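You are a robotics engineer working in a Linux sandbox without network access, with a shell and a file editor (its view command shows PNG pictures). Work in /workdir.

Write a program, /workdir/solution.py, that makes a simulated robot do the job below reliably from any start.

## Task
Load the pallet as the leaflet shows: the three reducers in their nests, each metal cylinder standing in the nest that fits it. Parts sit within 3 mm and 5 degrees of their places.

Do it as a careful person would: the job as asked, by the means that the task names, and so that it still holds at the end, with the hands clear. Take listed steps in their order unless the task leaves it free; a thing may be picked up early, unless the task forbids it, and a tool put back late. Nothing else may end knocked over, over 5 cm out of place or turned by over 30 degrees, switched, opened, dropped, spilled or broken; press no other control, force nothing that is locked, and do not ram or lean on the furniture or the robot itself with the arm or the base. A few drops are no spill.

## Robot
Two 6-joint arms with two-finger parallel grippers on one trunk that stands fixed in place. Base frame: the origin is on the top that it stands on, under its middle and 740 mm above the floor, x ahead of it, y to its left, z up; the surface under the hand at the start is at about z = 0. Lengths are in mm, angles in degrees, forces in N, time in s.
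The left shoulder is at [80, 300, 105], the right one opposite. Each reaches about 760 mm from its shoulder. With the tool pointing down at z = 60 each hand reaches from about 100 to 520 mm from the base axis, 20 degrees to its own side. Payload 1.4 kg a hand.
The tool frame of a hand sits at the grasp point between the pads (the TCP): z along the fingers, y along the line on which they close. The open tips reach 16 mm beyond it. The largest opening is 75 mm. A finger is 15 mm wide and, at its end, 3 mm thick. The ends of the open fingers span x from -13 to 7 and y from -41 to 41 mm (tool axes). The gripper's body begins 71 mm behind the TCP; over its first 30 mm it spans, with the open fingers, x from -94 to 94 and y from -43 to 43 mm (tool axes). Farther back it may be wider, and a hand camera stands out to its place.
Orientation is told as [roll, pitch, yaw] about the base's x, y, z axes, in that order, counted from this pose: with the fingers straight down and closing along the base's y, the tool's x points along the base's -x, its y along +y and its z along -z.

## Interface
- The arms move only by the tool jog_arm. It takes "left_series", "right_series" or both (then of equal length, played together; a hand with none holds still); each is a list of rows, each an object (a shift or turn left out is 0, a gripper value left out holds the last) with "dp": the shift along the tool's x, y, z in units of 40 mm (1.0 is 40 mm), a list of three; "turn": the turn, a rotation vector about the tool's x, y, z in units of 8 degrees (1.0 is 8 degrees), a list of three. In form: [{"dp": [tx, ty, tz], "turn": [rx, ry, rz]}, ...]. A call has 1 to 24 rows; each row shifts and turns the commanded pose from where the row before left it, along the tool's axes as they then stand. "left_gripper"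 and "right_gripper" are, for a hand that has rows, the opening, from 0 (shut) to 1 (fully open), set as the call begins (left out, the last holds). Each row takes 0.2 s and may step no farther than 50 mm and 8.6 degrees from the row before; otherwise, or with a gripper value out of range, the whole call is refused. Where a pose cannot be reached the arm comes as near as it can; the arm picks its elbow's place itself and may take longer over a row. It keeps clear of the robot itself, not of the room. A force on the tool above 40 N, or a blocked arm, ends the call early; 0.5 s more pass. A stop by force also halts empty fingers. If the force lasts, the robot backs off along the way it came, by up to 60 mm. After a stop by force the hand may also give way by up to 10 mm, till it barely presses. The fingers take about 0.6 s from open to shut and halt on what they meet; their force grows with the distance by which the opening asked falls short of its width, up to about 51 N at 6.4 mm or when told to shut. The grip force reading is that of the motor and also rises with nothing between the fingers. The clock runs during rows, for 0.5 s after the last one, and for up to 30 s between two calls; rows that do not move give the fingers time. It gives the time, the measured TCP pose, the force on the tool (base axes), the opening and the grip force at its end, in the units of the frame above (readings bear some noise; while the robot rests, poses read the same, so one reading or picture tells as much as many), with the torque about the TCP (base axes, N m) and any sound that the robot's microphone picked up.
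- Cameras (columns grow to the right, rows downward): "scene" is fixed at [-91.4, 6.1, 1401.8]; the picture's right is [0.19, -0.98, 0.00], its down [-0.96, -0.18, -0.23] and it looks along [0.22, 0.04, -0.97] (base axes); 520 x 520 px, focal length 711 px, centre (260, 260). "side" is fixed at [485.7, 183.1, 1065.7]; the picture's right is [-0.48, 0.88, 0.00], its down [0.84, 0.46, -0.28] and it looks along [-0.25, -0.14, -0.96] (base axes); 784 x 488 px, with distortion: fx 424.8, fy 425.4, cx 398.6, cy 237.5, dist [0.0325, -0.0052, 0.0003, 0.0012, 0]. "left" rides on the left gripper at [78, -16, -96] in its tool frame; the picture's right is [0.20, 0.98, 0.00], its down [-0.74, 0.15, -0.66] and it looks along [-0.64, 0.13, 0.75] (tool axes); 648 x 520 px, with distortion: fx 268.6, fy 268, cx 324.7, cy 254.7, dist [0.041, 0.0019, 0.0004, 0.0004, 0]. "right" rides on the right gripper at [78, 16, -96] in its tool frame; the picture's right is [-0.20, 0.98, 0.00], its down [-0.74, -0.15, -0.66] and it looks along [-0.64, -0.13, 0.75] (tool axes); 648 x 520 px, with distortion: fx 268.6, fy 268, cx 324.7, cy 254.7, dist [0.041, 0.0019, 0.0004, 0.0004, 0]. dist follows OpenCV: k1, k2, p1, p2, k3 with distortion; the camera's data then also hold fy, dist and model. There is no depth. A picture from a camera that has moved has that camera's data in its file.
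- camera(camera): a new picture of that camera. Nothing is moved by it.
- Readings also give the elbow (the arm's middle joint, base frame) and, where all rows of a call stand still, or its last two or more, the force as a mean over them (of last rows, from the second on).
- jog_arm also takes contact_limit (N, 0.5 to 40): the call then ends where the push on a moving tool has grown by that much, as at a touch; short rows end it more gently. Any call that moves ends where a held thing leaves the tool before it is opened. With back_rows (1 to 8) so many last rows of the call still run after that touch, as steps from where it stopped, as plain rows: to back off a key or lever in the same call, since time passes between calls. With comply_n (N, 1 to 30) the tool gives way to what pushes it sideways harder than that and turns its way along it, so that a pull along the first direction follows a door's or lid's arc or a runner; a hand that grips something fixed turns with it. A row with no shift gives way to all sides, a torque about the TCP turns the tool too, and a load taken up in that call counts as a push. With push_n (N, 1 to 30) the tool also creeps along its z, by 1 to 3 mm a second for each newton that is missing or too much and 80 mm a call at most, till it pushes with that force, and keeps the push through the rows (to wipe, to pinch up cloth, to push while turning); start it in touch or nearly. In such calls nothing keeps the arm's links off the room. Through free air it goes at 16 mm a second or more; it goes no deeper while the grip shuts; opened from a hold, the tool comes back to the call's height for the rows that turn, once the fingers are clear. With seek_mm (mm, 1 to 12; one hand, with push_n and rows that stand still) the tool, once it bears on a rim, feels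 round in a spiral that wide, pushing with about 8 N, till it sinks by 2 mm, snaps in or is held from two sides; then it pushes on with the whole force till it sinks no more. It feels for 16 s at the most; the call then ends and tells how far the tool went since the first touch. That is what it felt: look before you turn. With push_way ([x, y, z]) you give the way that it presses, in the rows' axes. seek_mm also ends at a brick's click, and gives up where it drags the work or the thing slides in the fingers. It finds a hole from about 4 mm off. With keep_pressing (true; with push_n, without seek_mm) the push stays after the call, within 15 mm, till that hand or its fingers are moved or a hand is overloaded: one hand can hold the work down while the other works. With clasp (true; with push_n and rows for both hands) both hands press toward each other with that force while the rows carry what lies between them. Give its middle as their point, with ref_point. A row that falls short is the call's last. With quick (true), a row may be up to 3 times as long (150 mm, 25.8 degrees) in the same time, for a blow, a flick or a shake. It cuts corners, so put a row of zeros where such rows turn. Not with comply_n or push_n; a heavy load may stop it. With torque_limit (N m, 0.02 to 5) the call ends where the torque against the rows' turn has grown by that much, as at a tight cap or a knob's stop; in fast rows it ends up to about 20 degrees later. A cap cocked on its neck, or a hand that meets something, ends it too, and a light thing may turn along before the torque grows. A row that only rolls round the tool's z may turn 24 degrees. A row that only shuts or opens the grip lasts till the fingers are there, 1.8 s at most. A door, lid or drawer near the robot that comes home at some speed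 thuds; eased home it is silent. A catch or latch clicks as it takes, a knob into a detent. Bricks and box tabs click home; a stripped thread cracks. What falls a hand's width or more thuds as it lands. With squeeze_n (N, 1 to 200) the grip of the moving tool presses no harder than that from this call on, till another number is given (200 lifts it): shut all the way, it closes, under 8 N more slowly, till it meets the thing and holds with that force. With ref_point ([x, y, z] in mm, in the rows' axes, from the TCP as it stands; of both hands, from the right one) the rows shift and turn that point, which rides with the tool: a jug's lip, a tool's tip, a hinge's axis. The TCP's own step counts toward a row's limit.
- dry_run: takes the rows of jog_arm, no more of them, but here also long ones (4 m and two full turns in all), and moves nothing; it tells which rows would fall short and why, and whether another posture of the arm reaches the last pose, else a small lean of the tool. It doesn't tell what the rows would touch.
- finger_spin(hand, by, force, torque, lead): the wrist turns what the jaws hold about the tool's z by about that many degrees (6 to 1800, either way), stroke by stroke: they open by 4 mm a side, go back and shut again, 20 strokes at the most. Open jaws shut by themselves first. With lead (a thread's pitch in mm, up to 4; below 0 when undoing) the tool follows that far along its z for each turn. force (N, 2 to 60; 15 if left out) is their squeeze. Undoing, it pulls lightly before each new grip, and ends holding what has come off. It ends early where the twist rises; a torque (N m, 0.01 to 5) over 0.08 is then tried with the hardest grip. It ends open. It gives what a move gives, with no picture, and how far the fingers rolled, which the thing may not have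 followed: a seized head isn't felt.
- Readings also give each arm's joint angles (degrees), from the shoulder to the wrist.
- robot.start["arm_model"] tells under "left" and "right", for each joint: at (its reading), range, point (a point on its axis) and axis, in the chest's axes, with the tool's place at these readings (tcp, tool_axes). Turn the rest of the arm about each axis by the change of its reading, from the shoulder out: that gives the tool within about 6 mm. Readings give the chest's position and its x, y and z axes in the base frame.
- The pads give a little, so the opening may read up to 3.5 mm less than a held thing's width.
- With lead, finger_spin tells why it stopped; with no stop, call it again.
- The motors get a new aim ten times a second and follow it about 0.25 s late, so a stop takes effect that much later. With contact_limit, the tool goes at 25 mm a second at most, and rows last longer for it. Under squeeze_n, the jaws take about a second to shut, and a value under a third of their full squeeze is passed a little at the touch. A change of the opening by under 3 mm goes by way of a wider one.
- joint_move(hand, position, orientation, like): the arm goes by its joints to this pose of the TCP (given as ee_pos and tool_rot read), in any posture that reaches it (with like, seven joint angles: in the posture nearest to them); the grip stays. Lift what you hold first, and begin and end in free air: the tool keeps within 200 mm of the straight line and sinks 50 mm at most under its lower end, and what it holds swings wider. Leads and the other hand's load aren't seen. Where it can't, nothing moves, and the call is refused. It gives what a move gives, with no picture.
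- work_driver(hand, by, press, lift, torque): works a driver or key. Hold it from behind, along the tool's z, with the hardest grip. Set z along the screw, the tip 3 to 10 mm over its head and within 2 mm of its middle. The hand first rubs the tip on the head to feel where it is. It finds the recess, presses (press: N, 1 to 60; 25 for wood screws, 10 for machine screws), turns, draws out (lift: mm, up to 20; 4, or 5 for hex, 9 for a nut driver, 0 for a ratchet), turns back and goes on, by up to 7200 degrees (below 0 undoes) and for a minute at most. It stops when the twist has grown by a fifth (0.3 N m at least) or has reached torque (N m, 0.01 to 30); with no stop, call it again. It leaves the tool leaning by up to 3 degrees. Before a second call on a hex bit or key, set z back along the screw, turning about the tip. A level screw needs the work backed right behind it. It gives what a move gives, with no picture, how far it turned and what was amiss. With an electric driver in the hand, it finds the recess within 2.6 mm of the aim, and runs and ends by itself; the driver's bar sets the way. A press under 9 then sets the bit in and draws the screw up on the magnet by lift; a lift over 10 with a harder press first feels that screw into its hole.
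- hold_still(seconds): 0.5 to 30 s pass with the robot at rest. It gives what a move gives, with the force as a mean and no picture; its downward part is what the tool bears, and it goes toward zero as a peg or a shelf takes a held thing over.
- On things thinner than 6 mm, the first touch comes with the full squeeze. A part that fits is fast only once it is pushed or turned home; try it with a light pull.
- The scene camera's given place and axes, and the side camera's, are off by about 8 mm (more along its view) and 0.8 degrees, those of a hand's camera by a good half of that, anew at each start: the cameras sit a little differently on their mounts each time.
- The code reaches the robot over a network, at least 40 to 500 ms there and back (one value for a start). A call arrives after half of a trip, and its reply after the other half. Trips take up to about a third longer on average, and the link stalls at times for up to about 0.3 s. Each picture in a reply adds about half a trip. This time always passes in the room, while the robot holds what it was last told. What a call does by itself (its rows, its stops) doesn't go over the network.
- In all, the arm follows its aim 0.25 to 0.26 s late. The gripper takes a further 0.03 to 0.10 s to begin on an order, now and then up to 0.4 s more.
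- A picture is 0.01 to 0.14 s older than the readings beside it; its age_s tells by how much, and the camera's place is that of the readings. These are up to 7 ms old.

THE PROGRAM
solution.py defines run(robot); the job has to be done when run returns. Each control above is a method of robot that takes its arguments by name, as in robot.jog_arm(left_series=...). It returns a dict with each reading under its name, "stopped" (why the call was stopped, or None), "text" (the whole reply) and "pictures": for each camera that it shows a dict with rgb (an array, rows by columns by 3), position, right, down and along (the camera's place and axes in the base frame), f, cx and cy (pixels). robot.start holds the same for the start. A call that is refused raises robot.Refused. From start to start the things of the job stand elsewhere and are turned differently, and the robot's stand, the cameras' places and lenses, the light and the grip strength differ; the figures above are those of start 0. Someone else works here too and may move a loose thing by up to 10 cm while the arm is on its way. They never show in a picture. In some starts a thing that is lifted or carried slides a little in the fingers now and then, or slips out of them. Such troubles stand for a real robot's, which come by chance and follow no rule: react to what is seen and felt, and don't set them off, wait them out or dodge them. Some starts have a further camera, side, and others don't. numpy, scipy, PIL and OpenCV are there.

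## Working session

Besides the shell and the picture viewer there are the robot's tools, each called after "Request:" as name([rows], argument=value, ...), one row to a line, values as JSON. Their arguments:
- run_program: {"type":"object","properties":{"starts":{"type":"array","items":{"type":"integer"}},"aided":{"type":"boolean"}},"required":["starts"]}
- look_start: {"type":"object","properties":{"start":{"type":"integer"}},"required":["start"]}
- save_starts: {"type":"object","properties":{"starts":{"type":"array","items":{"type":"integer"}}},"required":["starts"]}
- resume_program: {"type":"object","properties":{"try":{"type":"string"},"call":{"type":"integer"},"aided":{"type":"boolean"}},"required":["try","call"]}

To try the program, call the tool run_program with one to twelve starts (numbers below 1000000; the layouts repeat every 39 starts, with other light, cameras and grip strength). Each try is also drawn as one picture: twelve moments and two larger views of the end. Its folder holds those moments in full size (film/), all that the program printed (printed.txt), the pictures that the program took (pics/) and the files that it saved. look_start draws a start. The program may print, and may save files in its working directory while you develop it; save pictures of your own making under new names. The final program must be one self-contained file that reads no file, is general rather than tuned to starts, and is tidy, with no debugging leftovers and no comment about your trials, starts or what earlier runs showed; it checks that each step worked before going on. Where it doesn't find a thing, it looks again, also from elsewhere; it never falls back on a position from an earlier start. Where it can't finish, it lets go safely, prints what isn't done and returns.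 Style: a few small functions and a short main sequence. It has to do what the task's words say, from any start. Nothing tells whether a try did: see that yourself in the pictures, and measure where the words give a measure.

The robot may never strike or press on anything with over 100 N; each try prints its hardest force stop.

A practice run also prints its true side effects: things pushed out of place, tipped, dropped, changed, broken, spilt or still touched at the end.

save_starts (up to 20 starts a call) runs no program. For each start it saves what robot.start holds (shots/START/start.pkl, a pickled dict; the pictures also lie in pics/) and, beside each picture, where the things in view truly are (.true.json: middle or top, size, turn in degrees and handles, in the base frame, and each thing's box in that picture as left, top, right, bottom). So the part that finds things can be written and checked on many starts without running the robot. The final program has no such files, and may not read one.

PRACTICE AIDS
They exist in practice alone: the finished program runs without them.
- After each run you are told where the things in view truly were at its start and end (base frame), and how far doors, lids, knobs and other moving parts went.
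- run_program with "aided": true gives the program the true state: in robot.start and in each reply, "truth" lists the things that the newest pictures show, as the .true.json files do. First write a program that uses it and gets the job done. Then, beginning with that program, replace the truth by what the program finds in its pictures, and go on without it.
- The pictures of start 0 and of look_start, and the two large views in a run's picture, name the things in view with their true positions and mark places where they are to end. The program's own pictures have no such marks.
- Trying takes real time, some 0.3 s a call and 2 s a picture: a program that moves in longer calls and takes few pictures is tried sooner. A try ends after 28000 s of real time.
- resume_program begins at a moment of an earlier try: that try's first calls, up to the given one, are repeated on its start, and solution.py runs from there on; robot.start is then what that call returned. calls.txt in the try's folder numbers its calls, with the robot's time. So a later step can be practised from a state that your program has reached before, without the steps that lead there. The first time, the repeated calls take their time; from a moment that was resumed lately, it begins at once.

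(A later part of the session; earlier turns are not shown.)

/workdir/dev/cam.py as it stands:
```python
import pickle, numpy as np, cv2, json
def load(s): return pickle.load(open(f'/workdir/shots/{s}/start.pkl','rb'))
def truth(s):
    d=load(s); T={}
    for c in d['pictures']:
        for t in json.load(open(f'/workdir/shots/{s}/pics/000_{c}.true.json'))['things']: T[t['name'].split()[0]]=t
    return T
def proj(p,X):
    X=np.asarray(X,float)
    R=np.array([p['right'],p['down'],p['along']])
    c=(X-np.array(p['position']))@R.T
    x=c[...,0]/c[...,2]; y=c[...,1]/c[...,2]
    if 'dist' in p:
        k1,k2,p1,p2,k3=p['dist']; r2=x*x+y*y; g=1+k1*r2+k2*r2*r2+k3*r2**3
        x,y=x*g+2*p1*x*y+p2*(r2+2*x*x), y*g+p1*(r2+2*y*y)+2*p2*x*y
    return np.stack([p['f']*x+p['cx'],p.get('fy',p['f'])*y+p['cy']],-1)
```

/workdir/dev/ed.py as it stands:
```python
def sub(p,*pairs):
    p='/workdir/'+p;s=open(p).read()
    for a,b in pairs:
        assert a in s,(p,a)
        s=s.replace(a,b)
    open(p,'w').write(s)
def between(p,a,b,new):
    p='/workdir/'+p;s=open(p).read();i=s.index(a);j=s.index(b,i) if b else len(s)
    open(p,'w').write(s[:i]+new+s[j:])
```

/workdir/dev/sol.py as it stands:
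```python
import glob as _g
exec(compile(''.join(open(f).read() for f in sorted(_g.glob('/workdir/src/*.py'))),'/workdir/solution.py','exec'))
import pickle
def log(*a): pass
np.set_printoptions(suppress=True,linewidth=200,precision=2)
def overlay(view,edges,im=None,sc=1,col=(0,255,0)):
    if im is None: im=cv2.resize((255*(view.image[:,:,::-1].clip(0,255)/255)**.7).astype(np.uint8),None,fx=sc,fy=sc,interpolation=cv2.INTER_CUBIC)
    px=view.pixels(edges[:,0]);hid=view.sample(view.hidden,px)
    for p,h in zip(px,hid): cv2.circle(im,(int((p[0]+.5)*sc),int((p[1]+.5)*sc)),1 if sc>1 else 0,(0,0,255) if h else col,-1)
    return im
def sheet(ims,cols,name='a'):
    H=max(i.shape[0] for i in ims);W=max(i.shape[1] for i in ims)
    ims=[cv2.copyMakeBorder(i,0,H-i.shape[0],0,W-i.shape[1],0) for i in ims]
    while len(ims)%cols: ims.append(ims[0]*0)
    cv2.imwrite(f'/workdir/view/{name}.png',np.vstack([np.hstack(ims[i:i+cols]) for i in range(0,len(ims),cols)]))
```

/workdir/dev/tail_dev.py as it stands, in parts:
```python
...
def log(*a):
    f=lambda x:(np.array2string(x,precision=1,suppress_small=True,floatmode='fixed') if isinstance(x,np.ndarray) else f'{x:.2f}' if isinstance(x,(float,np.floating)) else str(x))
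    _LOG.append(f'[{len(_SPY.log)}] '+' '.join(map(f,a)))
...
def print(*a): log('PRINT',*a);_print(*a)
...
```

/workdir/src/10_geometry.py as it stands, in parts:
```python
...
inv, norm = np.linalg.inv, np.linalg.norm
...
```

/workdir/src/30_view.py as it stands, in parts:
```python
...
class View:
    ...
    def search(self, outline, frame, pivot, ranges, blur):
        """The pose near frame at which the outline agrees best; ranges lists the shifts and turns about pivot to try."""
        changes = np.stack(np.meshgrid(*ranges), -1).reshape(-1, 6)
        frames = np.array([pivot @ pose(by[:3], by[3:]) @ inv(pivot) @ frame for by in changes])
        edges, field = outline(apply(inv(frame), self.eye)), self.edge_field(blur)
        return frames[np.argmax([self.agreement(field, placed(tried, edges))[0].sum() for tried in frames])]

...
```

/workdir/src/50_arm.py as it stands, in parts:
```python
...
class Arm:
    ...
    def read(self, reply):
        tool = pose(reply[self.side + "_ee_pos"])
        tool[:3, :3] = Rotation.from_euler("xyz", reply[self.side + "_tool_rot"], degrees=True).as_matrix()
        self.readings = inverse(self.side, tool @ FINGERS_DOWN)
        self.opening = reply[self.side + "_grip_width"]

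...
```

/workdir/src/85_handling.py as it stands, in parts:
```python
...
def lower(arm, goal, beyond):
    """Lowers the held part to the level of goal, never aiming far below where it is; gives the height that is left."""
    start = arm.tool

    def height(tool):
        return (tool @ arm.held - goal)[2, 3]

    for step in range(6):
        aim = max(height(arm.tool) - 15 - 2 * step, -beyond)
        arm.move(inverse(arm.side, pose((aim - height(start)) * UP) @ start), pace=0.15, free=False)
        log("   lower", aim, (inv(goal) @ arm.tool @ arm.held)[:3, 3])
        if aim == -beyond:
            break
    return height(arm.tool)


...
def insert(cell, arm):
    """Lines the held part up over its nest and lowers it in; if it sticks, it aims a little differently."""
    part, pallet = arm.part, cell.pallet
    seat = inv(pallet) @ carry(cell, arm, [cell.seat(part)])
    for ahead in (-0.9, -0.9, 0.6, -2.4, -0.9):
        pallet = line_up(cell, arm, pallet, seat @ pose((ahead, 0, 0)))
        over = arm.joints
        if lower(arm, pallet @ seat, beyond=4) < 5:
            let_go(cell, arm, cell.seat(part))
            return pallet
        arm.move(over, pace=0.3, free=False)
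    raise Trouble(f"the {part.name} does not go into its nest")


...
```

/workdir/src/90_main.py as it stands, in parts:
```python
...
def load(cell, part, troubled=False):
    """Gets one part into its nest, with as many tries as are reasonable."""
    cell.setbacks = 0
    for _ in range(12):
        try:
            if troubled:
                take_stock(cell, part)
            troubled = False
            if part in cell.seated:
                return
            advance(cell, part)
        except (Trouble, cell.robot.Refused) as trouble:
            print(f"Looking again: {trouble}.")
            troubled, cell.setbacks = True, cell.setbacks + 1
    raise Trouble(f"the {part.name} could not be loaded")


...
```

```bash
cd /workdir && cat > dev/t_ins.py <<'EOF'
import glob,re,sys
import numpy as np
rows=[]
for f in sorted(glob.glob('runs/0[12][0-9]_start*/trace.txt')):
    if f.split('/')[1][:3]<sys.argv[1]: continue
    L=open(f).read().split('\n');seq=[];last=None;part=None
    for l in L+['']:
        m=re.search(r'PLAN (\w+ \w+) (\w+)',l)
        if m: part=m.group(1);last=None
        if '  lower' in l:
            v=[float(x) for x in re.findall(r'-?\d+\.?\d*',l.split('lower')[1])];seq.append(v)
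        else:
            if seq and last is not None: rows.append((f.split('/')[1],part,last,seq))
            if seq: last=None
            seq=[]
            if '  line' in l: last=[float(x) for x in re.findall(r'-?\d+\.?\d*',l.split('line')[1])]
print(len(rows),'insertions; failed',sum(r[3][-1][3]>=5 for r in rows))
for run,part,last,seq in rows:
    rim=32 if part.split()[0] in('steel','copper','brass') else 18
    if seq[0][3]>rim-5 or seq[-1][3]>=5:
        print(run,part[:5],'OK ' if seq[-1][3]<5 else 'BAD',last[:3],' '.join(f'({s[1]:.0f},{s[2]:.0f},{s[3]:.0f})' for s in seq))
EOF
python3 dev/t_ins.py 015
```

```text
220 insertions; failed 19
015_start6 blue  BAD [0.7, 0.9, 22.8] (2,1,18) (2,1,17) (2,0,17) (2,0,16)
015_start7 red r BAD [-0.9, 0.3, 23.7] (2,-0,17) (2,0,17) (2,-0,16) (2,0,16)
015_start7 red r BAD [-0.7, 0.2, 23.8] (5,0,18) (10,0,18) (16,-0,18) (16,0,18) (17,-0,18)
015_start7 steel BAD [0.5, -0.3, 36.4] (3,-2,33) (3,-1,32) (3,-2,32) (4,-1,32) (4,-1,32) (4,-2,32)
015_start9 coppe BAD [-0.8, 0.7, 35.5] (2,0,34) (3,1,34) (3,1,33) (3,1,33) (4,0,33) (4,1,33)
015_start9 coppe BAD [0.1, 0.9, 35.7] (5,0,33) (5,0,33) (6,-0,33) (6,0,33) (6,0,33) (7,0,33)
015_start9 alumi BAD [0.4, 1.5, 23.0] (2,1,19) (2,1,18) (2,2,18) (2,1,18) (2,2,17)
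015_start9 brass OK  [0.5, -0.3, 40.2] (0,-1,27) (0,-1,11) (0,-2,0)
016_start7 coppe BAD [1.7, 0.1, 37.3] (3,-0,34) (5,-0,33) (6,-0,33) (6,-0,33) (8,-0,32) (17,-0,33)
017_start10 steel OK  [-0.1, -2.4, 35.5] (5,0,31) (3,2,18) (4,2,8) (4,2,3)
017_start6 coppe BAD [-1.4, 0.4, 34.8] (3,0,33) (3,1,33) (3,0,32) (3,1,32) (3,1,32) (3,0,32)
017_start6 coppe OK  [0.5, 0.1, 34.6] (3,-0,32) (-0,0,17) (-1,-0,2) (-1,1,1)
017_start6 alumi OK  [-0.3, -0.8, 21.9] (0,-0,17) (-0,0,3) (0,-0,2)
018_start19 green OK  [0.5, -0.9, 25.8] (0,-0,15) (-1,1,2) (0,0,-0)
019_start20 blue  BAD [-0.3, 0.7, 23.1] (1,1,10) (3,2,8)
019_start20 blue  BAD [0.6, 0.8, 23.3] (1,1,8) (1,1,8)
020_start23 coppe BAD [1.6, -0.6, 36.8] (4,-1,33) (4,-1,33) (4,-1,33) (5,-0,32) (6,-1,32) (7,-1,32)
020_start24 alumi OK  [0.3, -0.3, 22.3] (-0,-0,17) (-2,-0,2) (-2,0,2)
020_start27 brass BAD [0.5, -0.6, 36.7] (2,-0,31) (2,0,30) (2,-0,29) (2,-1,29) (2,-1,29) (1,-0,28)
020_start28 steel OK  [-0.3, 1.2, 37.4] (-1,-0,29) (-2,0,11) (-2,0,1)
020_start28 coppe OK  [0.9, -0.3, 36.8] (0,0,30) (0,0,30) (-0,0,11) (0,0,1)
020_start30 coppe BAD [1.1, -0.7, 35.7] (3,-0,33) (3,0,33) (4,0,33) (5,0,33) (6,-0,33) (7,-1,33)
020_start30 coppe BAD [1.1, -0.2, 35.7] (1,1,34) (1,1,33) (1,1,33) (2,0,33) (2,0,33) (2,0,33)
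020_start30 coppe BAD [0.4, -0.9, 36.7] (2,-1,34) (3,-0,33) (3,-0,33) (3,0,33) (4,0,33) (4,-0,33)
020_start30 brass BAD [1.0, -1.1, 37.0] (11,0,33) (14,2,33) (14,2,33) (15,1,33) (15,1,33) (22,2,33)
020_start30 brass BAD [1.1, 0.4, 35.1] (12,2,33) (12,3,33) (13,4,33) (18,4,33) (18,3,33) (18,4,33)
020_start30 brass BAD [1.3, -0.6, 36.1] (13,3,34) (16,2,33) (16,2,33) (16,2,33) (17,2,33) (17,3,33)
```

```bash
cd /workdir && cat >> dev/t_ins.py <<'EOF'
print()
import collections
att=0;prev=None;out=[]
for run,part,last,seq in rows:
    ok=seq[-1][3]<5
    att=att+1 if prev==(run,part,False) else 0
    prev=(run,part,ok)
    out.append((last[0]+(-.9,-.9,.6,-2.4,-.9)[att%5],last[1],last[2]-(32 if part.split()[0] in('steel','copper','brass') else 18),seq[0][1],seq[0][2],ok))
o=np.array(out)
for k,name in enumerate(('x','y','h','x1','y1')):
    e=np.percentile(o[:,k],[0,10,25,50,75,90,100]);e[-1]+=1e-6
    print(name,' '.join(f'[{a:.1f},{b:.1f}):{int((1-o[(o[:,k]>=a)&(o[:,k]<b),5]).sum())}/{((o[:,k]>=a)&(o[:,k]<b)).sum()}' for a,b in zip(e,e[1:])))
g=o[o[:,5]==1];print('ok: drift x',np.mean(g[:,3]-g[:,0]),np.std(g[:,3]-g[:,0]),'x1',g[:,3].mean(),g[:,3].std(),'y1',g[:,4].mean(),g[:,4].std())
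EOF
python3 dev/t_ins.py 017 | tail -7
```

```text
x [-2.6,-1.8):1/17 [-1.8,-1.3):0/19 [-1.3,-0.9):1/41 [-0.9,-0.3):1/45 [-0.3,0.1):1/22 [0.1,3.4):7/20
y [-2.4,-0.9):1/14 [-0.9,-0.5):5/23 [-0.5,-0.1):1/44 [-0.1,0.4):0/41 [0.4,0.7):2/20 [0.7,3.1):2/22
h [-2.1,3.6):2/17 [3.6,4.4):3/24 [4.4,4.9):3/38 [4.9,5.5):3/40 [5.5,5.9):0/26 [5.9,85.5):0/19
x1 [-2.7,-1.8):0/15 [-1.8,-1.3):0/25 [-1.3,-0.9):0/40 [-0.9,-0.3):0/40 [-0.3,0.3):0/25 [0.3,13.1):11/19
y1 [-1.7,-0.9):0/15 [-0.9,-0.6):0/19 [-0.6,-0.2):3/41 [-0.2,0.3):1/48 [0.3,0.7):2/18 [0.7,2.7):5/23
ok: drift x -0.05882352941176469 1.1050998483125787 x1 -0.903267973856209 0.900284508454893 y1 -0.14836601307189545 0.652506937850417
```

```bash
cd /workdir && grep -E "PLAN|PRINT|STOP|grip" runs/020_start24/trace.txt | cut -c1-170
```

```text
[101] PLAN blue reducer left 4.19 18.00 None
[113] grip 56.90 58
[150] PLAN red reducer left 2.58 18.00 None
[161] grip 57.00 58
[188] PLAN green reducer left 2.51 18.00 None
[199] grip 56.10 58
[254] PLAN steel cylinder left 5.33 18.00 None
[266] grip 39.40 40
[292] PLAN copper cylinder right 4.24 39.00 None
[306] grip 24.60 25.00
[351] PLAN aluminium cylinder left 5.84 32.00 None
[371] grip 49.50 50
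[407] PLAN brass cylinder left 3.22 25.00 None
[427] grip 31.60 32
[434] STOP 631.30 stopped in row 14 (left hand): the held thing left the tool; the commanded pose is now the measured one
[435] PRINT Looking again: the brass cylinder slipped out of the fingers.
[521] PLAN brass cylinder left 9.06 116.00 [440.0 350.0   0.0   0.0]
[532] grip 31.30 32
[533] STOP 732.10 stopped in row 7 (left hand): the held thing left the tool; the commanded pose is now the measured one
[534] PRINT Looking again: the brass cylinder slipped out of the fingers.
[621] PLAN brass cylinder left 9.84 116.00 [440.0 350.0   0.0   0.0]
[631] grip 31.30 32
[632] PRINT Looking again: the brass cylinder slipped out of the fingers.
[633] STOP 830.90 stopped in row 2 (left hand): the held thing left the tool; the commanded pose is now the measured one
[706] PLAN brass cylinder left 11.59 104.00 [410.5 441.1  16.0  90.0]
[716] grip 31.60 32
[722] STOP 924.80 stopped in row 15 (left hand): the held thing left the tool; the commanded pose is now the measured one
[723] PRINT Looking again: the brass cylinder slipped out of the fingers.
[818] PLAN brass cylinder left 13.13 116.00 [440.0 350.0   0.0   0.0]
[828] grip 31.30 32
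[863] PLAN brass cylinder left 2.81 18.00 None
[879] grip 31.50 32
[880] STOP 1115.90 stopped in row 7 (left hand): the held thing left the tool; the commanded pose is now the measured one
[881] PRINT Looking again: the brass cylinder slipped out of the fingers.
[1003] PLAN brass cylinder left 10.11 116.00 [440.0 350.0   0.0   0.0]
[1015] grip 31.30 32
[1049] PLAN brass cylinder left 3.52 18.00 None
[1060] grip 31.60 32
[1062] STOP 1325.70 stopped in row 6 (left hand): the held thing left the tool; the commanded pose is now the measured one
[1063] PRINT Looking again: the brass cylinder slipped out of the fingers.
[1298] PLAN brass cylinder left 13.47 -132.00 [200.0 -10.0   0.0   0.0]
[1311] grip 31.50 32
[1359] PLAN brass cylinder left 4.68 11.00 None
[1371] grip 31.50 32
[1441] PRINT The pallet is loaded.
```

```bash
cd /workdir && for d in runs/01[4-9]_* runs/020_*; do n=$(grep -c "STOP" $d/trace.txt); s=$(grep "slipped" $d/trace.txt | awk '{print $6}' | tr '\n' ' '); echo "$(basename $d) stops $n : $s"; done
```

```text
014_start2 stops 0 : 
014_start3 stops 1 : 
014_start4 stops 0 : 
014_start5 stops 0 : 
015_start10 stops 1 : 
015_start11 stops 0 : 
015_start6 stops 1 : 
015_start7 stops 1 : 
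015_start8 stops 0 : 
015_start9 stops 0 : 
016_start10 stops 1 : blue 
016_start4 stops 0 : 
016_start6 stops 1 : copper 
016_start7 stops 0 : 
017_start10 stops 1 : brass 
017_start12 stops 0 : 
017_start13 stops 0 : 
017_start14 stops 2 : copper aluminium 
017_start15 stops 1 : red 
017_start16 stops 0 : 
017_start17 stops 0 : 
017_start6 stops 1 : red 
018_start13 stops 1 : green 
018_start15 stops 2 : blue green 
018_start18 stops 0 : 
018_start19 stops 0 : 
018_start20 stops 1 : blue 
018_start21 stops 0 : 
019_start20 stops 3 : green copper aluminium 
020_start22 stops 0 : 
020_start23 stops 0 : 
020_start24 stops 6 : brass brass brass brass brass brass 
020_start25 stops 0 : 
020_start26 stops 0 : 
020_start27 stops 1 : aluminium 
020_start28 stops 0 : 
020_start29 stops 0 : 
020_start30 stops 0 : 
```

```bash
cd /workdir && cat > dev/t_force.py <<'EOF'
import pickle,sys,glob,re
for d in sorted(glob.glob('runs/020_*'))+sorted(glob.glob('runs/018_*')):
    st,lg=pickle.load(open(d+'/log.pkl','rb'));out=[]
    for i,(n,k,r) in enumerate(lg):
        for s in('left','right'):
            if n=='jog_arm' and k.get(s+'_gripper')==0: out.append(f"{s[0]}{r[s+'_grip_width']:.0f}:{r[s+'_grip_force']:.0f}/{lg[i+1][2].get(s+'_grip_force',-1):.0f}")
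    print(d[5:],' '.join(out))
EOF
python3 dev/t_force.py; grep -i -E "slip|drop|fell|thud" runs/020_start24/*.txt | head -20; ls runs/020_start24
```

```text
020_start22 l57:52/52 l57:52/52 l56:52/52 l40:52/52 r25:52/52 r50:52/52 l50:52/52 r32:52/52 l32:52/52
020_start23 l56:60/60 l56:60/60 l57:60/60 r40:60/60 r24:60/60 r49:60/60 r32:60/60
020_start24 l57:50/50 l57:50/50 l56:50/50 l39:50/50 r25:50/50 l50:50/50 l32:50/50 l31:50/35 l31:50/0 l32:50/50 l31:50/50 l32:50/39 l31:50/50 l32:50/50 l32:50/50 l32:50/50
020_start25 l56:56/56 l57:56/56 l57:56/56 l40:56/56 l24:56/56 l49:56/56 l32:57/56
020_start26 l56:52/52 l57:52/52 l56:52/52 r57:52/52 l40:52/52 r25:52/51 r50:51/52 r32:52/52
020_start27 l56:52/52 l56:52/52 r56:52/52 r40:52/52 r24:52/52 r50:52/40 r50:52/52 r32:52/52
020_start28 l56:60/60 l57:60/60 l57:60/60 r40:60/60 l24:60/60 l49:61/60 l32:60/59
020_start29 l56:52/52 l57:52/52 l57:52/52 l39:52/52 l24:52/52 l49:52/52 l32:52/52
020_start30 l56:52/52 l57:52/52 l56:52/52 r40:52/52 r24:53/52 l50:52/52 r32:52/52
018_start13 l56:54/54 l57:54/54 l56:54/54 l57:54/54 r40:54/54 r24:54/54 r49:54/54 r32:54/54
018_start15 l56:57/57 l56:57/57 l56:56/57 l56:57/43 l57:57/57 r39:57/57 r24:57/57 r49:57/56 r32:57/57
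018_start18 l56:50/49 l56:50/50 l56:50/50 l39:50/50 r25:49/50 r50:50/50 r32:50/50
018_start19 l56:54/54 l56:54/54 l56:54/54 r39:54/54 r25:54/54 l50:54/54 r32:54/54 l32:54/54
018_start20 l56:58/58
018_start21 l56:60/60 l56:60/59 l57:60/60 l40:60/60 r24:60/60 r49:60/61 r32:60/61
runs/020_start24/printed.txt:Looking again: the brass cylinder slipped out of the fingers.
runs/020_start24/printed.txt:Looking again: the brass cylinder slipped out of the fingers.
runs/020_start24/printed.txt:Looking again: the brass cylinder slipped out of the fingers.
runs/020_start24/printed.txt:Looking again: the brass cylinder slipped out of the fingers.
runs/020_start24/printed.txt:Looking again: the brass cylinder slipped out of the fingers.
runs/020_start24/printed.txt:Looking again: the brass cylinder slipped out of the fingers.
runs/020_start24/trace.txt:[435] PRINT Looking again: the brass cylinder slipped out of the fingers.
runs/020_start24/trace.txt:[534] PRINT Looking again: the brass cylinder slipped out of the fingers.
runs/020_start24/trace.txt:[632] PRINT Looking again: the brass cylinder slipped out of the fingers.
runs/020_start24/trace.txt:[723] PRINT Looking again: the brass cylinder slipped out of the fingers.
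runs/020_start24/trace.txt:[881] PRINT Looking again: the brass cylinder slipped out of the fingers.
runs/020_start24/trace.txt:[1063] PRINT Looking again: the brass cylinder slipped out of the fingers.
calls.txt
film
film.png
log.pkl
pics
printed.txt
solution.py
trace.txt
```

```bash
cd /workdir && cat > /tmp/e.py <<'EOF'
import sys;sys.path.insert(0,'dev')
from ed import *
sub('src/85_handling.py',
 ("        if aim == -beyond:\n            break","        if aim == -beyond or norm((arm.tool - start)[:2, 3]) > 8:\n            break"),
 ("for ahead in (-0.9, -0.9, 0.6, -2.4, -0.9):","for ahead in (-1.4, -1.4, -2.7, -0.2, -3.5, -1.4):"))
sub('src/90_main.py',
 ("for _ in range(12):","for _ in range(30):"),
 ("troubled, cell.setbacks = True, cell.setbacks + 1","troubled, cell.setbacks = True, min(cell.setbacks + 1, 4)"))
EOF
python3 /tmp/e.py && sh dev/build.sh && python3 -c "import solution" && cat dev/summ.py
```

```text
# short summary of runs: summ.py 015
import sys,glob,re,numpy as np
for d in sorted(glob.glob(f'/workdir/runs/{sys.argv[1]}*'),key=lambda d:int(d.split('start')[-1])):
    L=open(d+'/trace.txt').read().split('\n');g=lambda k:[l for l in L if re.match(r'\[\d+\] +'+k,l)]
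    sh=lambda k,i:min([float(l.split()[i]) for l in g(k)],default=0)
    print(d.split('/')[-1],'plans',len(g('PLAN')),'picks',len(g('pick')),'lines',len(g('line')),'lowers',len(g('lower')),'minshare pick %.2f pallet %.2f held %.2f seated %.2f'%(sh('pick',2),sh('pallet',2),min([max(map(float,l.split()[2:4])) for l in g('held')],default=0),sh('seated',4)))
    for l in L:
        if re.search('STOP|Looking|Stopped',l) or 'PLAN' in l and 'None' not in l: print('    ',l[:130])
```

Request:
run_program(starts=[70,71,72,73,74,75,76,77,78,40,41,42], aided=false)

```text
start 70: the program ran to its end; ended at 627 s after 385 calls; force stops 0; side effects: none; picture: runs/021_start70/film.png
truly, at the start (base frame, mm): loading pallet middle [409.0, 222.0, 16.0], turned -91.0 degrees; blue reducer middle [367.0, 564.0, 16.0], turned -68.0 degrees; red reducer middle [167.0, 533.0, 16.0], turned -58.0 degrees; green reducer middle [153.0, 375.0, 16.0], turned 175.0 degrees; steel cylinder middle [223.0, 57.0, 29.0], turned -93.0 degrees; copper cylinder middle [405.0, -46.0, 38.0], turned 170.0 degrees; aluminium cylinder middle [339.0, -98.0, 35.0], turned 123.0 degrees; brass cylinder middle [278.0, -5.0, 33.0], turned 56.0 degrees; leaflet middle [639.0, 179.0, 133.0], turned -91.0 degrees; belt pulley middle [345.0, -676.0, 10.0], turned -90.0 degrees
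truly, at the end (base frame, mm): loading pallet middle [409.0, 222.0, 16.0], turned -91.0 degrees; blue reducer middle [417.0, 337.0, 30.0], turned -57.0 degrees; red reducer middle [416.0, 255.0, 30.0], turned -177.0 degrees; green reducer middle [415.0, 91.0, 30.0], turned 55.0 degrees; steel cylinder middle [417.0, 337.0, 43.0], turned -24.0 degrees; copper cylinder middle [416.0, 256.0, 52.0], turned -149.0 degrees; aluminium cylinder middle [416.0, 173.0, 49.0], turned 121.0 degrees; brass cylinder middle [416.0, 91.0, 47.0], turned 55.0 degrees
Looking again: the blue reducer is no longer where it was seen.
The pallet is loaded.

start 71: the program ran to its end; ended at 523 s after 382 calls; force stops 0; side effects: none; picture: runs/021_start71/film.png
truly, at the start (base frame, mm): loading pallet middle [289.0, 57.0, 16.0], turned -96.0 degrees; blue reducer middle [454.0, 210.0, 16.0], turned 58.0 degrees; red reducer middle [259.0, 369.0, 16.0], turned 76.0 degrees; green reducer middle [380.0, 502.0, 16.0], turned 35.0 degrees; steel cylinder middle [470.0, -268.0, 29.0], turned 48.0 degrees; copper cylinder middle [341.0, -227.0, 38.0], turned -17.0 degrees; aluminium cylinder middle [458.0, -30.0, 35.0], turned 120.0 degrees; brass cylinder middle [462.0, -175.0, 33.0], turned -89.0 degrees; leaflet middle [644.0, 115.0, 133.0], turned -83.0 degrees
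truly, at the end (base frame, mm): loading pallet middle [289.0, 57.0, 16.0], turned -96.0 degrees; blue reducer middle [310.0, 171.0, 30.0], turned 16.0 degrees; red reducer middle [301.0, 90.0, 30.0], turned -2.0 degrees; green reducer middle [285.0, -73.0, 30.0], turned -49.0 degrees; steel cylinder middle [310.0, 171.0, 43.0], turned 103.0 degrees; copper cylinder middle [302.0, 90.0, 52.0], turned 37.0 degrees; aluminium cylinder middle [293.0, 8.0, 49.0], turned 143.0 degrees; brass cylinder middle [285.0, -74.0, 47.0], turned -36.0 degrees
Looking again: the steel cylinder is not seen down in its nest.
The pallet is loaded.

start 72: the program ran to its end; ended at 470 s after 466 calls; force stops 0; side effects: none; picture: runs/021_start72/film.png
truly, at the start (base frame, mm): loading pallet middle [274.0, 168.0, 16.0], turned -58.0 degrees; blue reducer middle [326.0, 494.0, 16.0], turned 2.0 degrees; red reducer middle [216.0, 512.0, 16.0], turned 162.0 degrees; green reducer middle [500.0, 317.0, 16.0], turned -177.0 degrees; steel cylinder middle [378.0, -135.0, 29.0], turned -180.0 degrees; copper cylinder middle [324.0, -77.0, 38.0], turned 53.0 degrees; aluminium cylinder middle [94.0, -79.0, 35.0], turned -179.0 degrees; brass cylinder middle [236.0, -240.0, 33.0], turned -137.0 degrees; leaflet middle [581.0, 18.0, 133.0], turned -100.0 degrees
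truly, at the end (base frame, mm): loading pallet middle [274.0, 168.0, 16.0], turned -58.0 degrees; blue reducer middle [220.0, 271.0, 30.0], turned -96.0 degrees; red reducer middle [264.0, 200.0, 30.0], turned 83.0 degrees; green reducer middle [349.0, 60.0, 30.0], turned 135.0 degrees; steel cylinder middle [221.0, 271.0, 43.0], turned 162.0 degrees; copper cylinder middle [264.0, 200.0, 52.0], turned 85.0 degrees; aluminium cylinder middle [307.0, 130.0, 49.0], turned -77.0 degrees; brass cylinder middle [349.0, 60.0, 47.0], turned -75.0 degrees
The pallet is loaded.

start 73: the program ran to its end; ended at 637 s after 404 calls; force stops 0; side effects: none; picture: runs/021_start73/film.png
truly, at the start (base frame, mm): loading pallet middle [279.0, 49.0, 16.0], turned 97.0 degrees; blue reducer middle [449.0, 138.0, 16.0], turned 27.0 degrees; red reducer middle [488.0, 262.0, 16.0], turned 73.0 degrees; green reducer middle [243.0, 477.0, 16.0], turned -47.0 degrees; steel cylinder middle [608.0, -190.0, 29.0], turned 175.0 degrees; copper cylinder middle [363.0, -244.0, 38.0], turned -101.0 degrees; aluminium cylinder middle [258.0, -210.0, 35.0], turned -65.0 degrees; brass cylinder middle [415.0, -192.0, 33.0], turned -29.0 degrees; leaflet middle [645.0, 124.0, 133.0], turned -91.0 degrees
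truly, at the end (base frame, mm): loading pallet middle [279.0, 49.0, 16.0], turned 97.0 degrees; blue reducer middle [285.0, -67.0, 30.0], turned -6.0 degrees; red reducer middle [275.0, 14.0, 30.0], turned 20.0 degrees; green reducer middle [257.0, 177.0, 30.0], turned -130.0 degrees; steel cylinder middle [285.0, -68.0, 43.0], turned -107.0 degrees; copper cylinder middle [275.0, 14.0, 52.0], turned -65.0 degrees; aluminium cylinder middle [266.0, 96.0, 49.0], turned -28.0 degrees; brass cylinder middle [257.0, 177.0, 47.0], turned 26.0 degrees
Looking again: the steel cylinder is no longer where it was seen.
The pallet is loaded.

start 74: the program ran to its end; ended at 761 s after 540 calls; force stops 0; side effects: none; picture: runs/021_start74/film.png
truly, at the start (base frame, mm): loading pallet middle [244.0, 84.0, 16.0], turned -86.0 degrees; blue reducer middle [372.0, 202.0, 16.0], turned -17.0 degrees; red reducer middle [240.0, 366.0, 16.0], turned 82.0 degrees; green reducer middle [452.0, 406.0, 16.0], turned -109.0 degrees; steel cylinder middle [276.0, -314.0, 29.0], turned -127.0 degrees; copper cylinder middle [262.0, -230.0, 38.0], turned 172.0 degrees; aluminium cylinder middle [436.0, -105.0, 35.0], turned -3.0 degrees; brass cylinder middle [396.0, 42.0, 33.0], turned 129.0 degrees; leaflet middle [615.0, 75.0, 133.0], turned -88.0 degrees
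truly, at the end (base frame, mm): loading pallet middle [244.0, 84.0, 16.0], turned -86.0 degrees; blue reducer middle [244.0, 201.0, 30.0], turned -41.0 degrees; red reducer middle [249.0, 118.0, 30.0], turned -13.0 degrees; green reducer middle [261.0, -45.0, 30.0], turned 168.0 degrees; steel cylinder middle [244.0, 201.0, 43.0], turned 8.0 degrees; copper cylinder middle [249.0, 119.0, 52.0], turned -124.0 degrees; aluminium cylinder middle [255.0, 37.0, 49.0], turned 42.0 degrees; brass cylinder middle [261.0, -45.0, 47.0], turned 165.0 degrees
The pallet is loaded.

start 75: the program ran to its end; ended at 749 s after 586 calls; force stops 0; side effects: none; picture: runs/021_start75/film.png
truly, at the start (base frame, mm): loading pallet middle [300.0, 66.0, 16.0], turned 1.0 degrees; blue reducer middle [435.0, -207.0, 16.0], turned 7.0 degrees; red reducer middle [279.0, 235.0, 16.0], turned 147.0 degrees; green reducer middle [394.0, 253.0, 16.0], turned -161.0 degrees; steel cylinder middle [352.0, -275.0, 29.0], turned 55.0 degrees; copper cylinder middle [432.0, -427.0, 38.0], turned -97.0 degrees; aluminium cylinder middle [385.0, -103.0, 35.0], turned -94.0 degrees; brass cylinder middle [249.0, -84.0, 33.0], turned -124.0 degrees; leaflet middle [619.0, -182.0, 133.0], turned -90.0 degrees
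truly, at the end (base frame, mm): loading pallet middle [300.0, 66.0, 16.0], turned 1.0 degrees; blue reducer middle [184.0, 73.0, 30.0], turned -125.0 degrees; red reducer middle [266.0, 73.0, 30.0], turned 119.0 degrees; green reducer middle [430.0, 76.0, 30.0], turned -180.0 degrees; steel cylinder middle [185.0, 72.0, 43.0], turned 125.0 degrees; copper cylinder middle [267.0, 73.0, 52.0], turned -16.0 degrees; aluminium cylinder middle [348.0, 74.0, 49.0], turned -93.0 degrees; brass cylinder middle [430.0, 76.0, 47.0], turned -93.0 degrees
Looking again: the blue reducer slipped out of the fingers.
The pallet is loaded.

start 76: the program ran to its end; ended at 572 s after 381 calls; force stops 0; side effects: none; picture: runs/021_start76/film.png
truly, at the start (base frame, mm): loading pallet middle [213.0, 4.0, 16.0], turned 113.0 degrees; blue reducer middle [520.0, 281.0, 16.0], turned -106.0 degrees; red reducer middle [290.0, 323.0, 16.0], turned 83.0 degrees; green reducer middle [443.0, 125.0, 16.0], turned -54.0 degrees; steel cylinder middle [409.0, 0.0, 29.0], turned 168.0 degrees; copper cylinder middle [439.0, -354.0, 38.0], turned 101.0 degrees; aluminium cylinder middle [483.0, -140.0, 35.0], turned 96.0 degrees; brass cylinder middle [481.0, -53.0, 33.0], turned -176.0 degrees; leaflet middle [667.0, -9.0, 133.0], turned -92.0 degrees
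truly, at the end (base frame, mm): loading pallet middle [213.0, 4.0, 16.0], turned 113.0 degrees; blue reducer middle [250.0, -106.0, 30.0], turned -173.0 degrees; red reducer middle [218.0, -30.0, 30.0], turned 4.0 degrees; green reducer middle [155.0, 120.0, 30.0], turned -113.0 degrees; steel cylinder middle [250.0, -106.0, 43.0], turned -160.0 degrees; copper cylinder middle [218.0, -30.0, 52.0], turned 173.0 degrees; aluminium cylinder middle [187.0, 45.0, 49.0], turned 157.0 degrees; brass cylinder middle [155.0, 120.0, 47.0], turned 117.0 degrees
The pallet is loaded.

start 77: the program ran to its end; ended at 618 s after 584 calls; force stops 0; side effects: none; picture: runs/021_start77/film.png
truly, at the start (base frame, mm): loading pallet middle [190.0, 161.0, 16.0], turned 91.0 degrees; blue reducer middle [338.0, 365.0, 16.0], turned 41.0 degrees; red reducer middle [409.0, 457.0, 16.0], turned 164.0 degrees; green reducer middle [435.0, 565.0, 16.0], turned -122.0 degrees; steel cylinder middle [374.0, 54.0, 29.0], turned -85.0 degrees; copper cylinder middle [359.0, -52.0, 38.0], turned -55.0 degrees; aluminium cylinder middle [326.0, -178.0, 35.0], turned 162.0 degrees; brass cylinder middle [387.0, 233.0, 33.0], turned -123.0 degrees; leaflet middle [540.0, 155.0, 133.0], turned -89.0 degrees
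truly, at the end (base frame, mm): loading pallet middle [190.0, 161.0, 16.0], turned 91.0 degrees; blue reducer middle [185.0, 46.0, 30.0], turned -27.0 degrees; red reducer middle [183.0, 127.0, 30.0], turned 95.0 degrees; green reducer middle [180.0, 292.0, 30.0], turned -122.0 degrees; steel cylinder middle [185.0, 46.0, 43.0], turned -114.0 degrees; copper cylinder middle [183.0, 127.0, 52.0], turned -65.0 degrees; aluminium cylinder middle [181.0, 210.0, 49.0], turned 151.0 degrees; brass cylinder middle [180.0, 292.0, 47.0], turned -74.0 degrees
The pallet is loaded.

start 78: the program ran to its end; ended at 685 s after 528 calls; force stops 0; side effects: none; picture: runs/021_start78/film.png
truly, at the start (base frame, mm): loading pallet middle [266.0, 174.0, 16.0], turned -101.0 degrees; blue reducer middle [324.0, 479.0, 16.0], turned -7.0 degrees; red reducer middle [508.0, 275.0, 16.0], turned -134.0 degrees; green reducer middle [468.0, 107.0, 16.0], turned -137.0 degrees; steel cylinder middle [418.0, -203.0, 29.0], turned -104.0 degrees; copper cylinder middle [256.0, -105.0, 38.0], turned -29.0 degrees; aluminium cylinder middle [170.0, -227.0, 35.0], turned -46.0 degrees; brass cylinder middle [404.0, -107.0, 33.0], turned -137.0 degrees; leaflet middle [668.0, 140.0, 133.0], turned -90.0 degrees
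truly, at the end (base frame, mm): loading pallet middle [266.0, 174.0, 16.0], turned -101.0 degrees; blue reducer middle [295.0, 287.0, 30.0], turned -16.0 degrees; red reducer middle [280.0, 205.0, 30.0], turned 167.0 degrees; green reducer middle [250.0, 44.0, 30.0], turned -175.0 degrees; steel cylinder middle [295.0, 286.0, 43.0], turned -24.0 degrees; copper cylinder middle [280.0, 205.0, 52.0], turned 21.0 degrees; aluminium cylinder middle [264.0, 125.0, 49.0], turned -66.0 degrees; brass cylinder middle [250.0, 44.0, 47.0], turned -97.0 degrees
Looking again: the right arm was stopped short of its goal.
Looking again: the right arm was stopped short of its goal.
The pallet is loaded.

start 40: the program ran to its end; ended at 642 s after 407 calls; force stops 0; side effects: none; picture: runs/021_start40/film.png
truly, at the start (base frame, mm): loading pallet middle [254.0, -24.0, 16.0], turned -107.0 degrees; blue reducer middle [493.0, 12.0, 16.0], turned 9.0 degrees; red reducer middle [254.0, 419.0, 16.0], turned -148.0 degrees; green reducer middle [317.0, 316.0, 16.0], turned -78.0 degrees; steel cylinder middle [419.0, -67.0, 29.0], turned -110.0 degrees; copper cylinder middle [415.0, -393.0, 38.0], turned -147.0 degrees; aluminium cylinder middle [281.0, -320.0, 35.0], turned -179.0 degrees; brass cylinder middle [450.0, -457.0, 33.0], turned 38.0 degrees; leaflet middle [654.0, 4.0, 133.0], turned -87.0 degrees
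truly, at the end (base frame, mm): loading pallet middle [254.0, -24.0, 16.0], turned -107.0 degrees; blue reducer middle [295.0, 84.0, 30.0], turned -29.0 degrees; red reducer middle [271.0, 6.0, 30.0], turned 114.0 degrees; green reducer middle [224.0, -151.0, 30.0], turned -175.0 degrees; steel cylinder middle [295.0, 84.0, 43.0], turned -78.0 degrees; copper cylinder middle [271.0, 6.0, 52.0], turned -55.0 degrees; aluminium cylinder middle [248.0, -73.0, 49.0], turned -134.0 degrees; brass cylinder middle [223.0, -151.0, 47.0], turned 121.0 degrees
Looking again: the aluminium cylinder is no longer where it was seen.
The pallet is loaded.

start 41: the program ran to its end; ended at 559 s after 468 calls; force stops 0; side effects: none; picture: runs/021_start41/film.png
truly, at the start (base frame, mm): loading pallet middle [367.0, 200.0, 16.0], turned -72.0 degrees; blue reducer middle [289.0, 462.0, 16.0], turned -100.0 degrees; red reducer middle [183.0, 550.0, 16.0], turned -59.0 degrees; green reducer middle [500.0, 494.0, 16.0], turned -53.0 degrees; steel cylinder middle [98.0, -101.0, 29.0], turned 130.0 degrees; copper cylinder middle [326.0, -113.0, 38.0], turned 144.0 degrees; aluminium cylinder middle [123.0, 154.0, 35.0], turned 73.0 degrees; brass cylinder middle [186.0, -177.0, 33.0], turned -57.0 degrees; leaflet middle [621.0, 162.0, 133.0], turned -91.0 degrees
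truly, at the end (base frame, mm): loading pallet middle [367.0, 200.0, 16.0], turned -72.0 degrees; blue reducer middle [340.0, 313.0, 30.0], turned -163.0 degrees; red reducer middle [364.0, 234.0, 30.0], turned -152.0 degrees; green reducer middle [415.0, 79.0, 30.0], turned -106.0 degrees; steel cylinder middle [340.0, 313.0, 43.0], turned -113.0 degrees; copper cylinder middle [364.0, 234.0, 52.0], turned -169.0 degrees; aluminium cylinder middle [390.0, 157.0, 49.0], turned 150.0 degrees; brass cylinder middle [415.0, 80.0, 47.0], turned -101.0 degrees
The pallet is loaded.

start 42: the program ran to its end; ended at 133 s after 94 calls; force stops 0; side effects: none; picture: runs/021_start42/film.png
truly, at the start (base frame, mm): loading pallet middle [415.0, 298.0, 16.0], turned 86.0 degrees; blue reducer middle [110.0, 472.0, 16.0], turned -103.0 degrees; red reducer middle [307.0, 637.0, 16.0], turned 39.0 degrees; green reducer middle [221.0, 382.0, 16.0], turned 77.0 degrees; steel cylinder middle [350.0, -45.0, 29.0], turned 58.0 degrees; copper cylinder middle [275.0, 180.0, 38.0], turned 110.0 degrees; aluminium cylinder middle [259.0, -88.0, 35.0], turned -100.0 degrees; brass cylinder middle [375.0, 25.0, 33.0], turned -161.0 degrees; leaflet middle [606.0, 204.0, 133.0], turned -88.0 degrees
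truly, at the end (base frame, mm): loading pallet middle [415.0, 298.0, 16.0], turned 86.0 degrees; blue reducer middle [110.0, 472.0, 16.0], turned -103.0 degrees; red reducer middle [307.0, 637.0, 16.0], turned 39.0 degrees; green reducer middle [221.0, 382.0, 16.0], turned 77.0 degrees; steel cylinder middle [350.0, -45.0, 29.0], turned 58.0 degrees; copper cylinder middle [275.0, 180.0, 38.0], turned 110.0 degrees; aluminium cylinder middle [259.0, -88.0, 35.0], turned -100.0 degrees; brass cylinder middle [375.0, 25.0, 33.0], turned -161.0 degrees
Stopped: a hand camera does not see the pallet.
Not done: blue reducer, red reducer, green reducer, steel cylinder, copper cylinder, aluminium cylinder, brass cylinder
```

```bash
cd /workdir && cat runs/021_start42/trace.txt | head; cat dev/replay.py; cat dev/t_pic.py; grep -c camera runs/021_start42/calls.txt; grep camera runs/021_start42/calls.txt | cut -c1-60 | tr '\n' ';'
```

```text
[90] PRINT Stopped: a hand camera does not see the pallet.
[94] PRINT Not done: blue reducer, red reducer, green reducer, steel cylinder, copper cylinder, aluminium cylinder, brass cylinderfrom sol import *
from cam import truth
import glob
class R: pass
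def load_run(s,run=None):
    f=sorted(glob.glob(f'/workdir/runs/{run or "0*"}_start{s}/log.pkl'))[-1]
    r=R();r.start,log=pickle.load(open(f,'rb'));cell=Cell(r);fixed=[];views=[]
    A={a.side:a for a in cell.arms}
    for n,k,rep in log:
        if n=='camera':
            c=k['camera'];p=rep['pictures'][c]
            if c in A:
                a=A[c];a.readings=inverse(c,camera_pose(p)@inv(a.given_mount));views.append(HandView(p,a))
            else: fixed.append(View(p))
        elif 'left_ee_pos' in rep:
            for a in cell.arms:a.read(rep)
    return cell,fixed,views
def ready(s):
    cell,fixed,views=load_run(s);tr=truth(s)
    cell.pallet,cell.leaflet,C=pickle.load(open(f'/tmp/cal{s}.pkl','rb'))
    for a,c in zip(cell.arms,C):a.offsets,a.mount=c
    for v in views:v.update()
    t=tr['loading'];X=cell.pallet@inv(flat_pose(*t['centre'][:2],t['yaw']))
    true={p:apply(X,[*tr[p.name.split()[0]]['centre'][:2],0]) for p in PARTS}
    return cell,fixed,views,true
def load_log(d):
    d=sorted(glob.glob(f'/workdir/runs/{d}*'))[-1]
    st,lg=pickle.load(open(d+'/log.pkl','rb'))
    files=[f for f in sorted(glob.glob(d+'/pics/*.png'),key=lambda f:int(f.split('/')[-1].split('_')[0])) if not f.split('/')[-1].startswith('000')];i=0
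    for n,k,r in lg:
        for c,q in r.get('pictures',{}).items():
            assert files[i].endswith(c+'.png');q['file']=files[i];i+=1
    return st,lg
def with_rgb(r):
    r=dict(r);r['pictures']={c:dict(q,rgb=cv2.imread(q['file'])[:,:,::-1]) for c,q in r.get('pictures',{}).items()};return r
class Player:
    """Returns logged replies in order."""
    class Refused(Exception): pass
    def __init__(s,d): s.start,s.log=load_log(d);s.i=0
    def __getattr__(s,n):
        def f(**k):
            m,kk,r=s.log[s.i];s.i+=1
            assert m==n,(s.i,m,n);return with_rgb(r)
        return f
# montage of the pictures taken at given call numbers: t_pic.py run:call,call ...
from replay import *
import sys
ims=[]
for arg in sys.argv[2:]:
    d,calls=arg.split(':');st,lg=load_log(d)
    for c in map(int,calls.split(',')):
        while not lg[c-1][2].get('pictures'): c-=1
        p=list(lg[c-1][2]['pictures'].values())[0];im=cv2.imread(p['file'])
        im=cv2.resize((255*(im/255)**.75).astype(np.uint8),None,fx=float(sys.argv[1]),fy=float(sys.argv[1]),interpolation=cv2.INTER_AREA)
        cv2.putText(im,f'{d}:{c}',(4,14),0,.5,(0,255,255));ims.append(im)
sheet(ims,min(len(ims),int(2/float(sys.argv[1]))))
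28
5 11.4 s camera;8 14.9 s camera;11 18.0 s camera;14 20.5 s camera;17 22.9 s camera;20 26.2 s camera;23 29.3 s camera;26 32.2 s camera;31 41.3 s camera;34 44.5 s camera;37 47.0 s camera;40 49.9 s camera;43 52.6 s camera;46 55.9 s camera;49 58.4 s camera;52 61.7 s camera;53 62.1 s camera;54 62.4 s camera;58 76.6 s camera;62 85.9 s camera;66 94.5 s camera;69 97.9 s camera;72 102.0 s camera;75 104.5 s camera;78 107.7 s camera;82 115.8 s camera;87 123.5 s camera;90 127.0 s camera;
```

```bash
cd /workdir/dev && OMP_NUM_THREADS=1 python3 t_pic.py 0.5 021_start42:53,54,58,62,66,69,72,75,78,82,87,90
```

```text
(no output)
```

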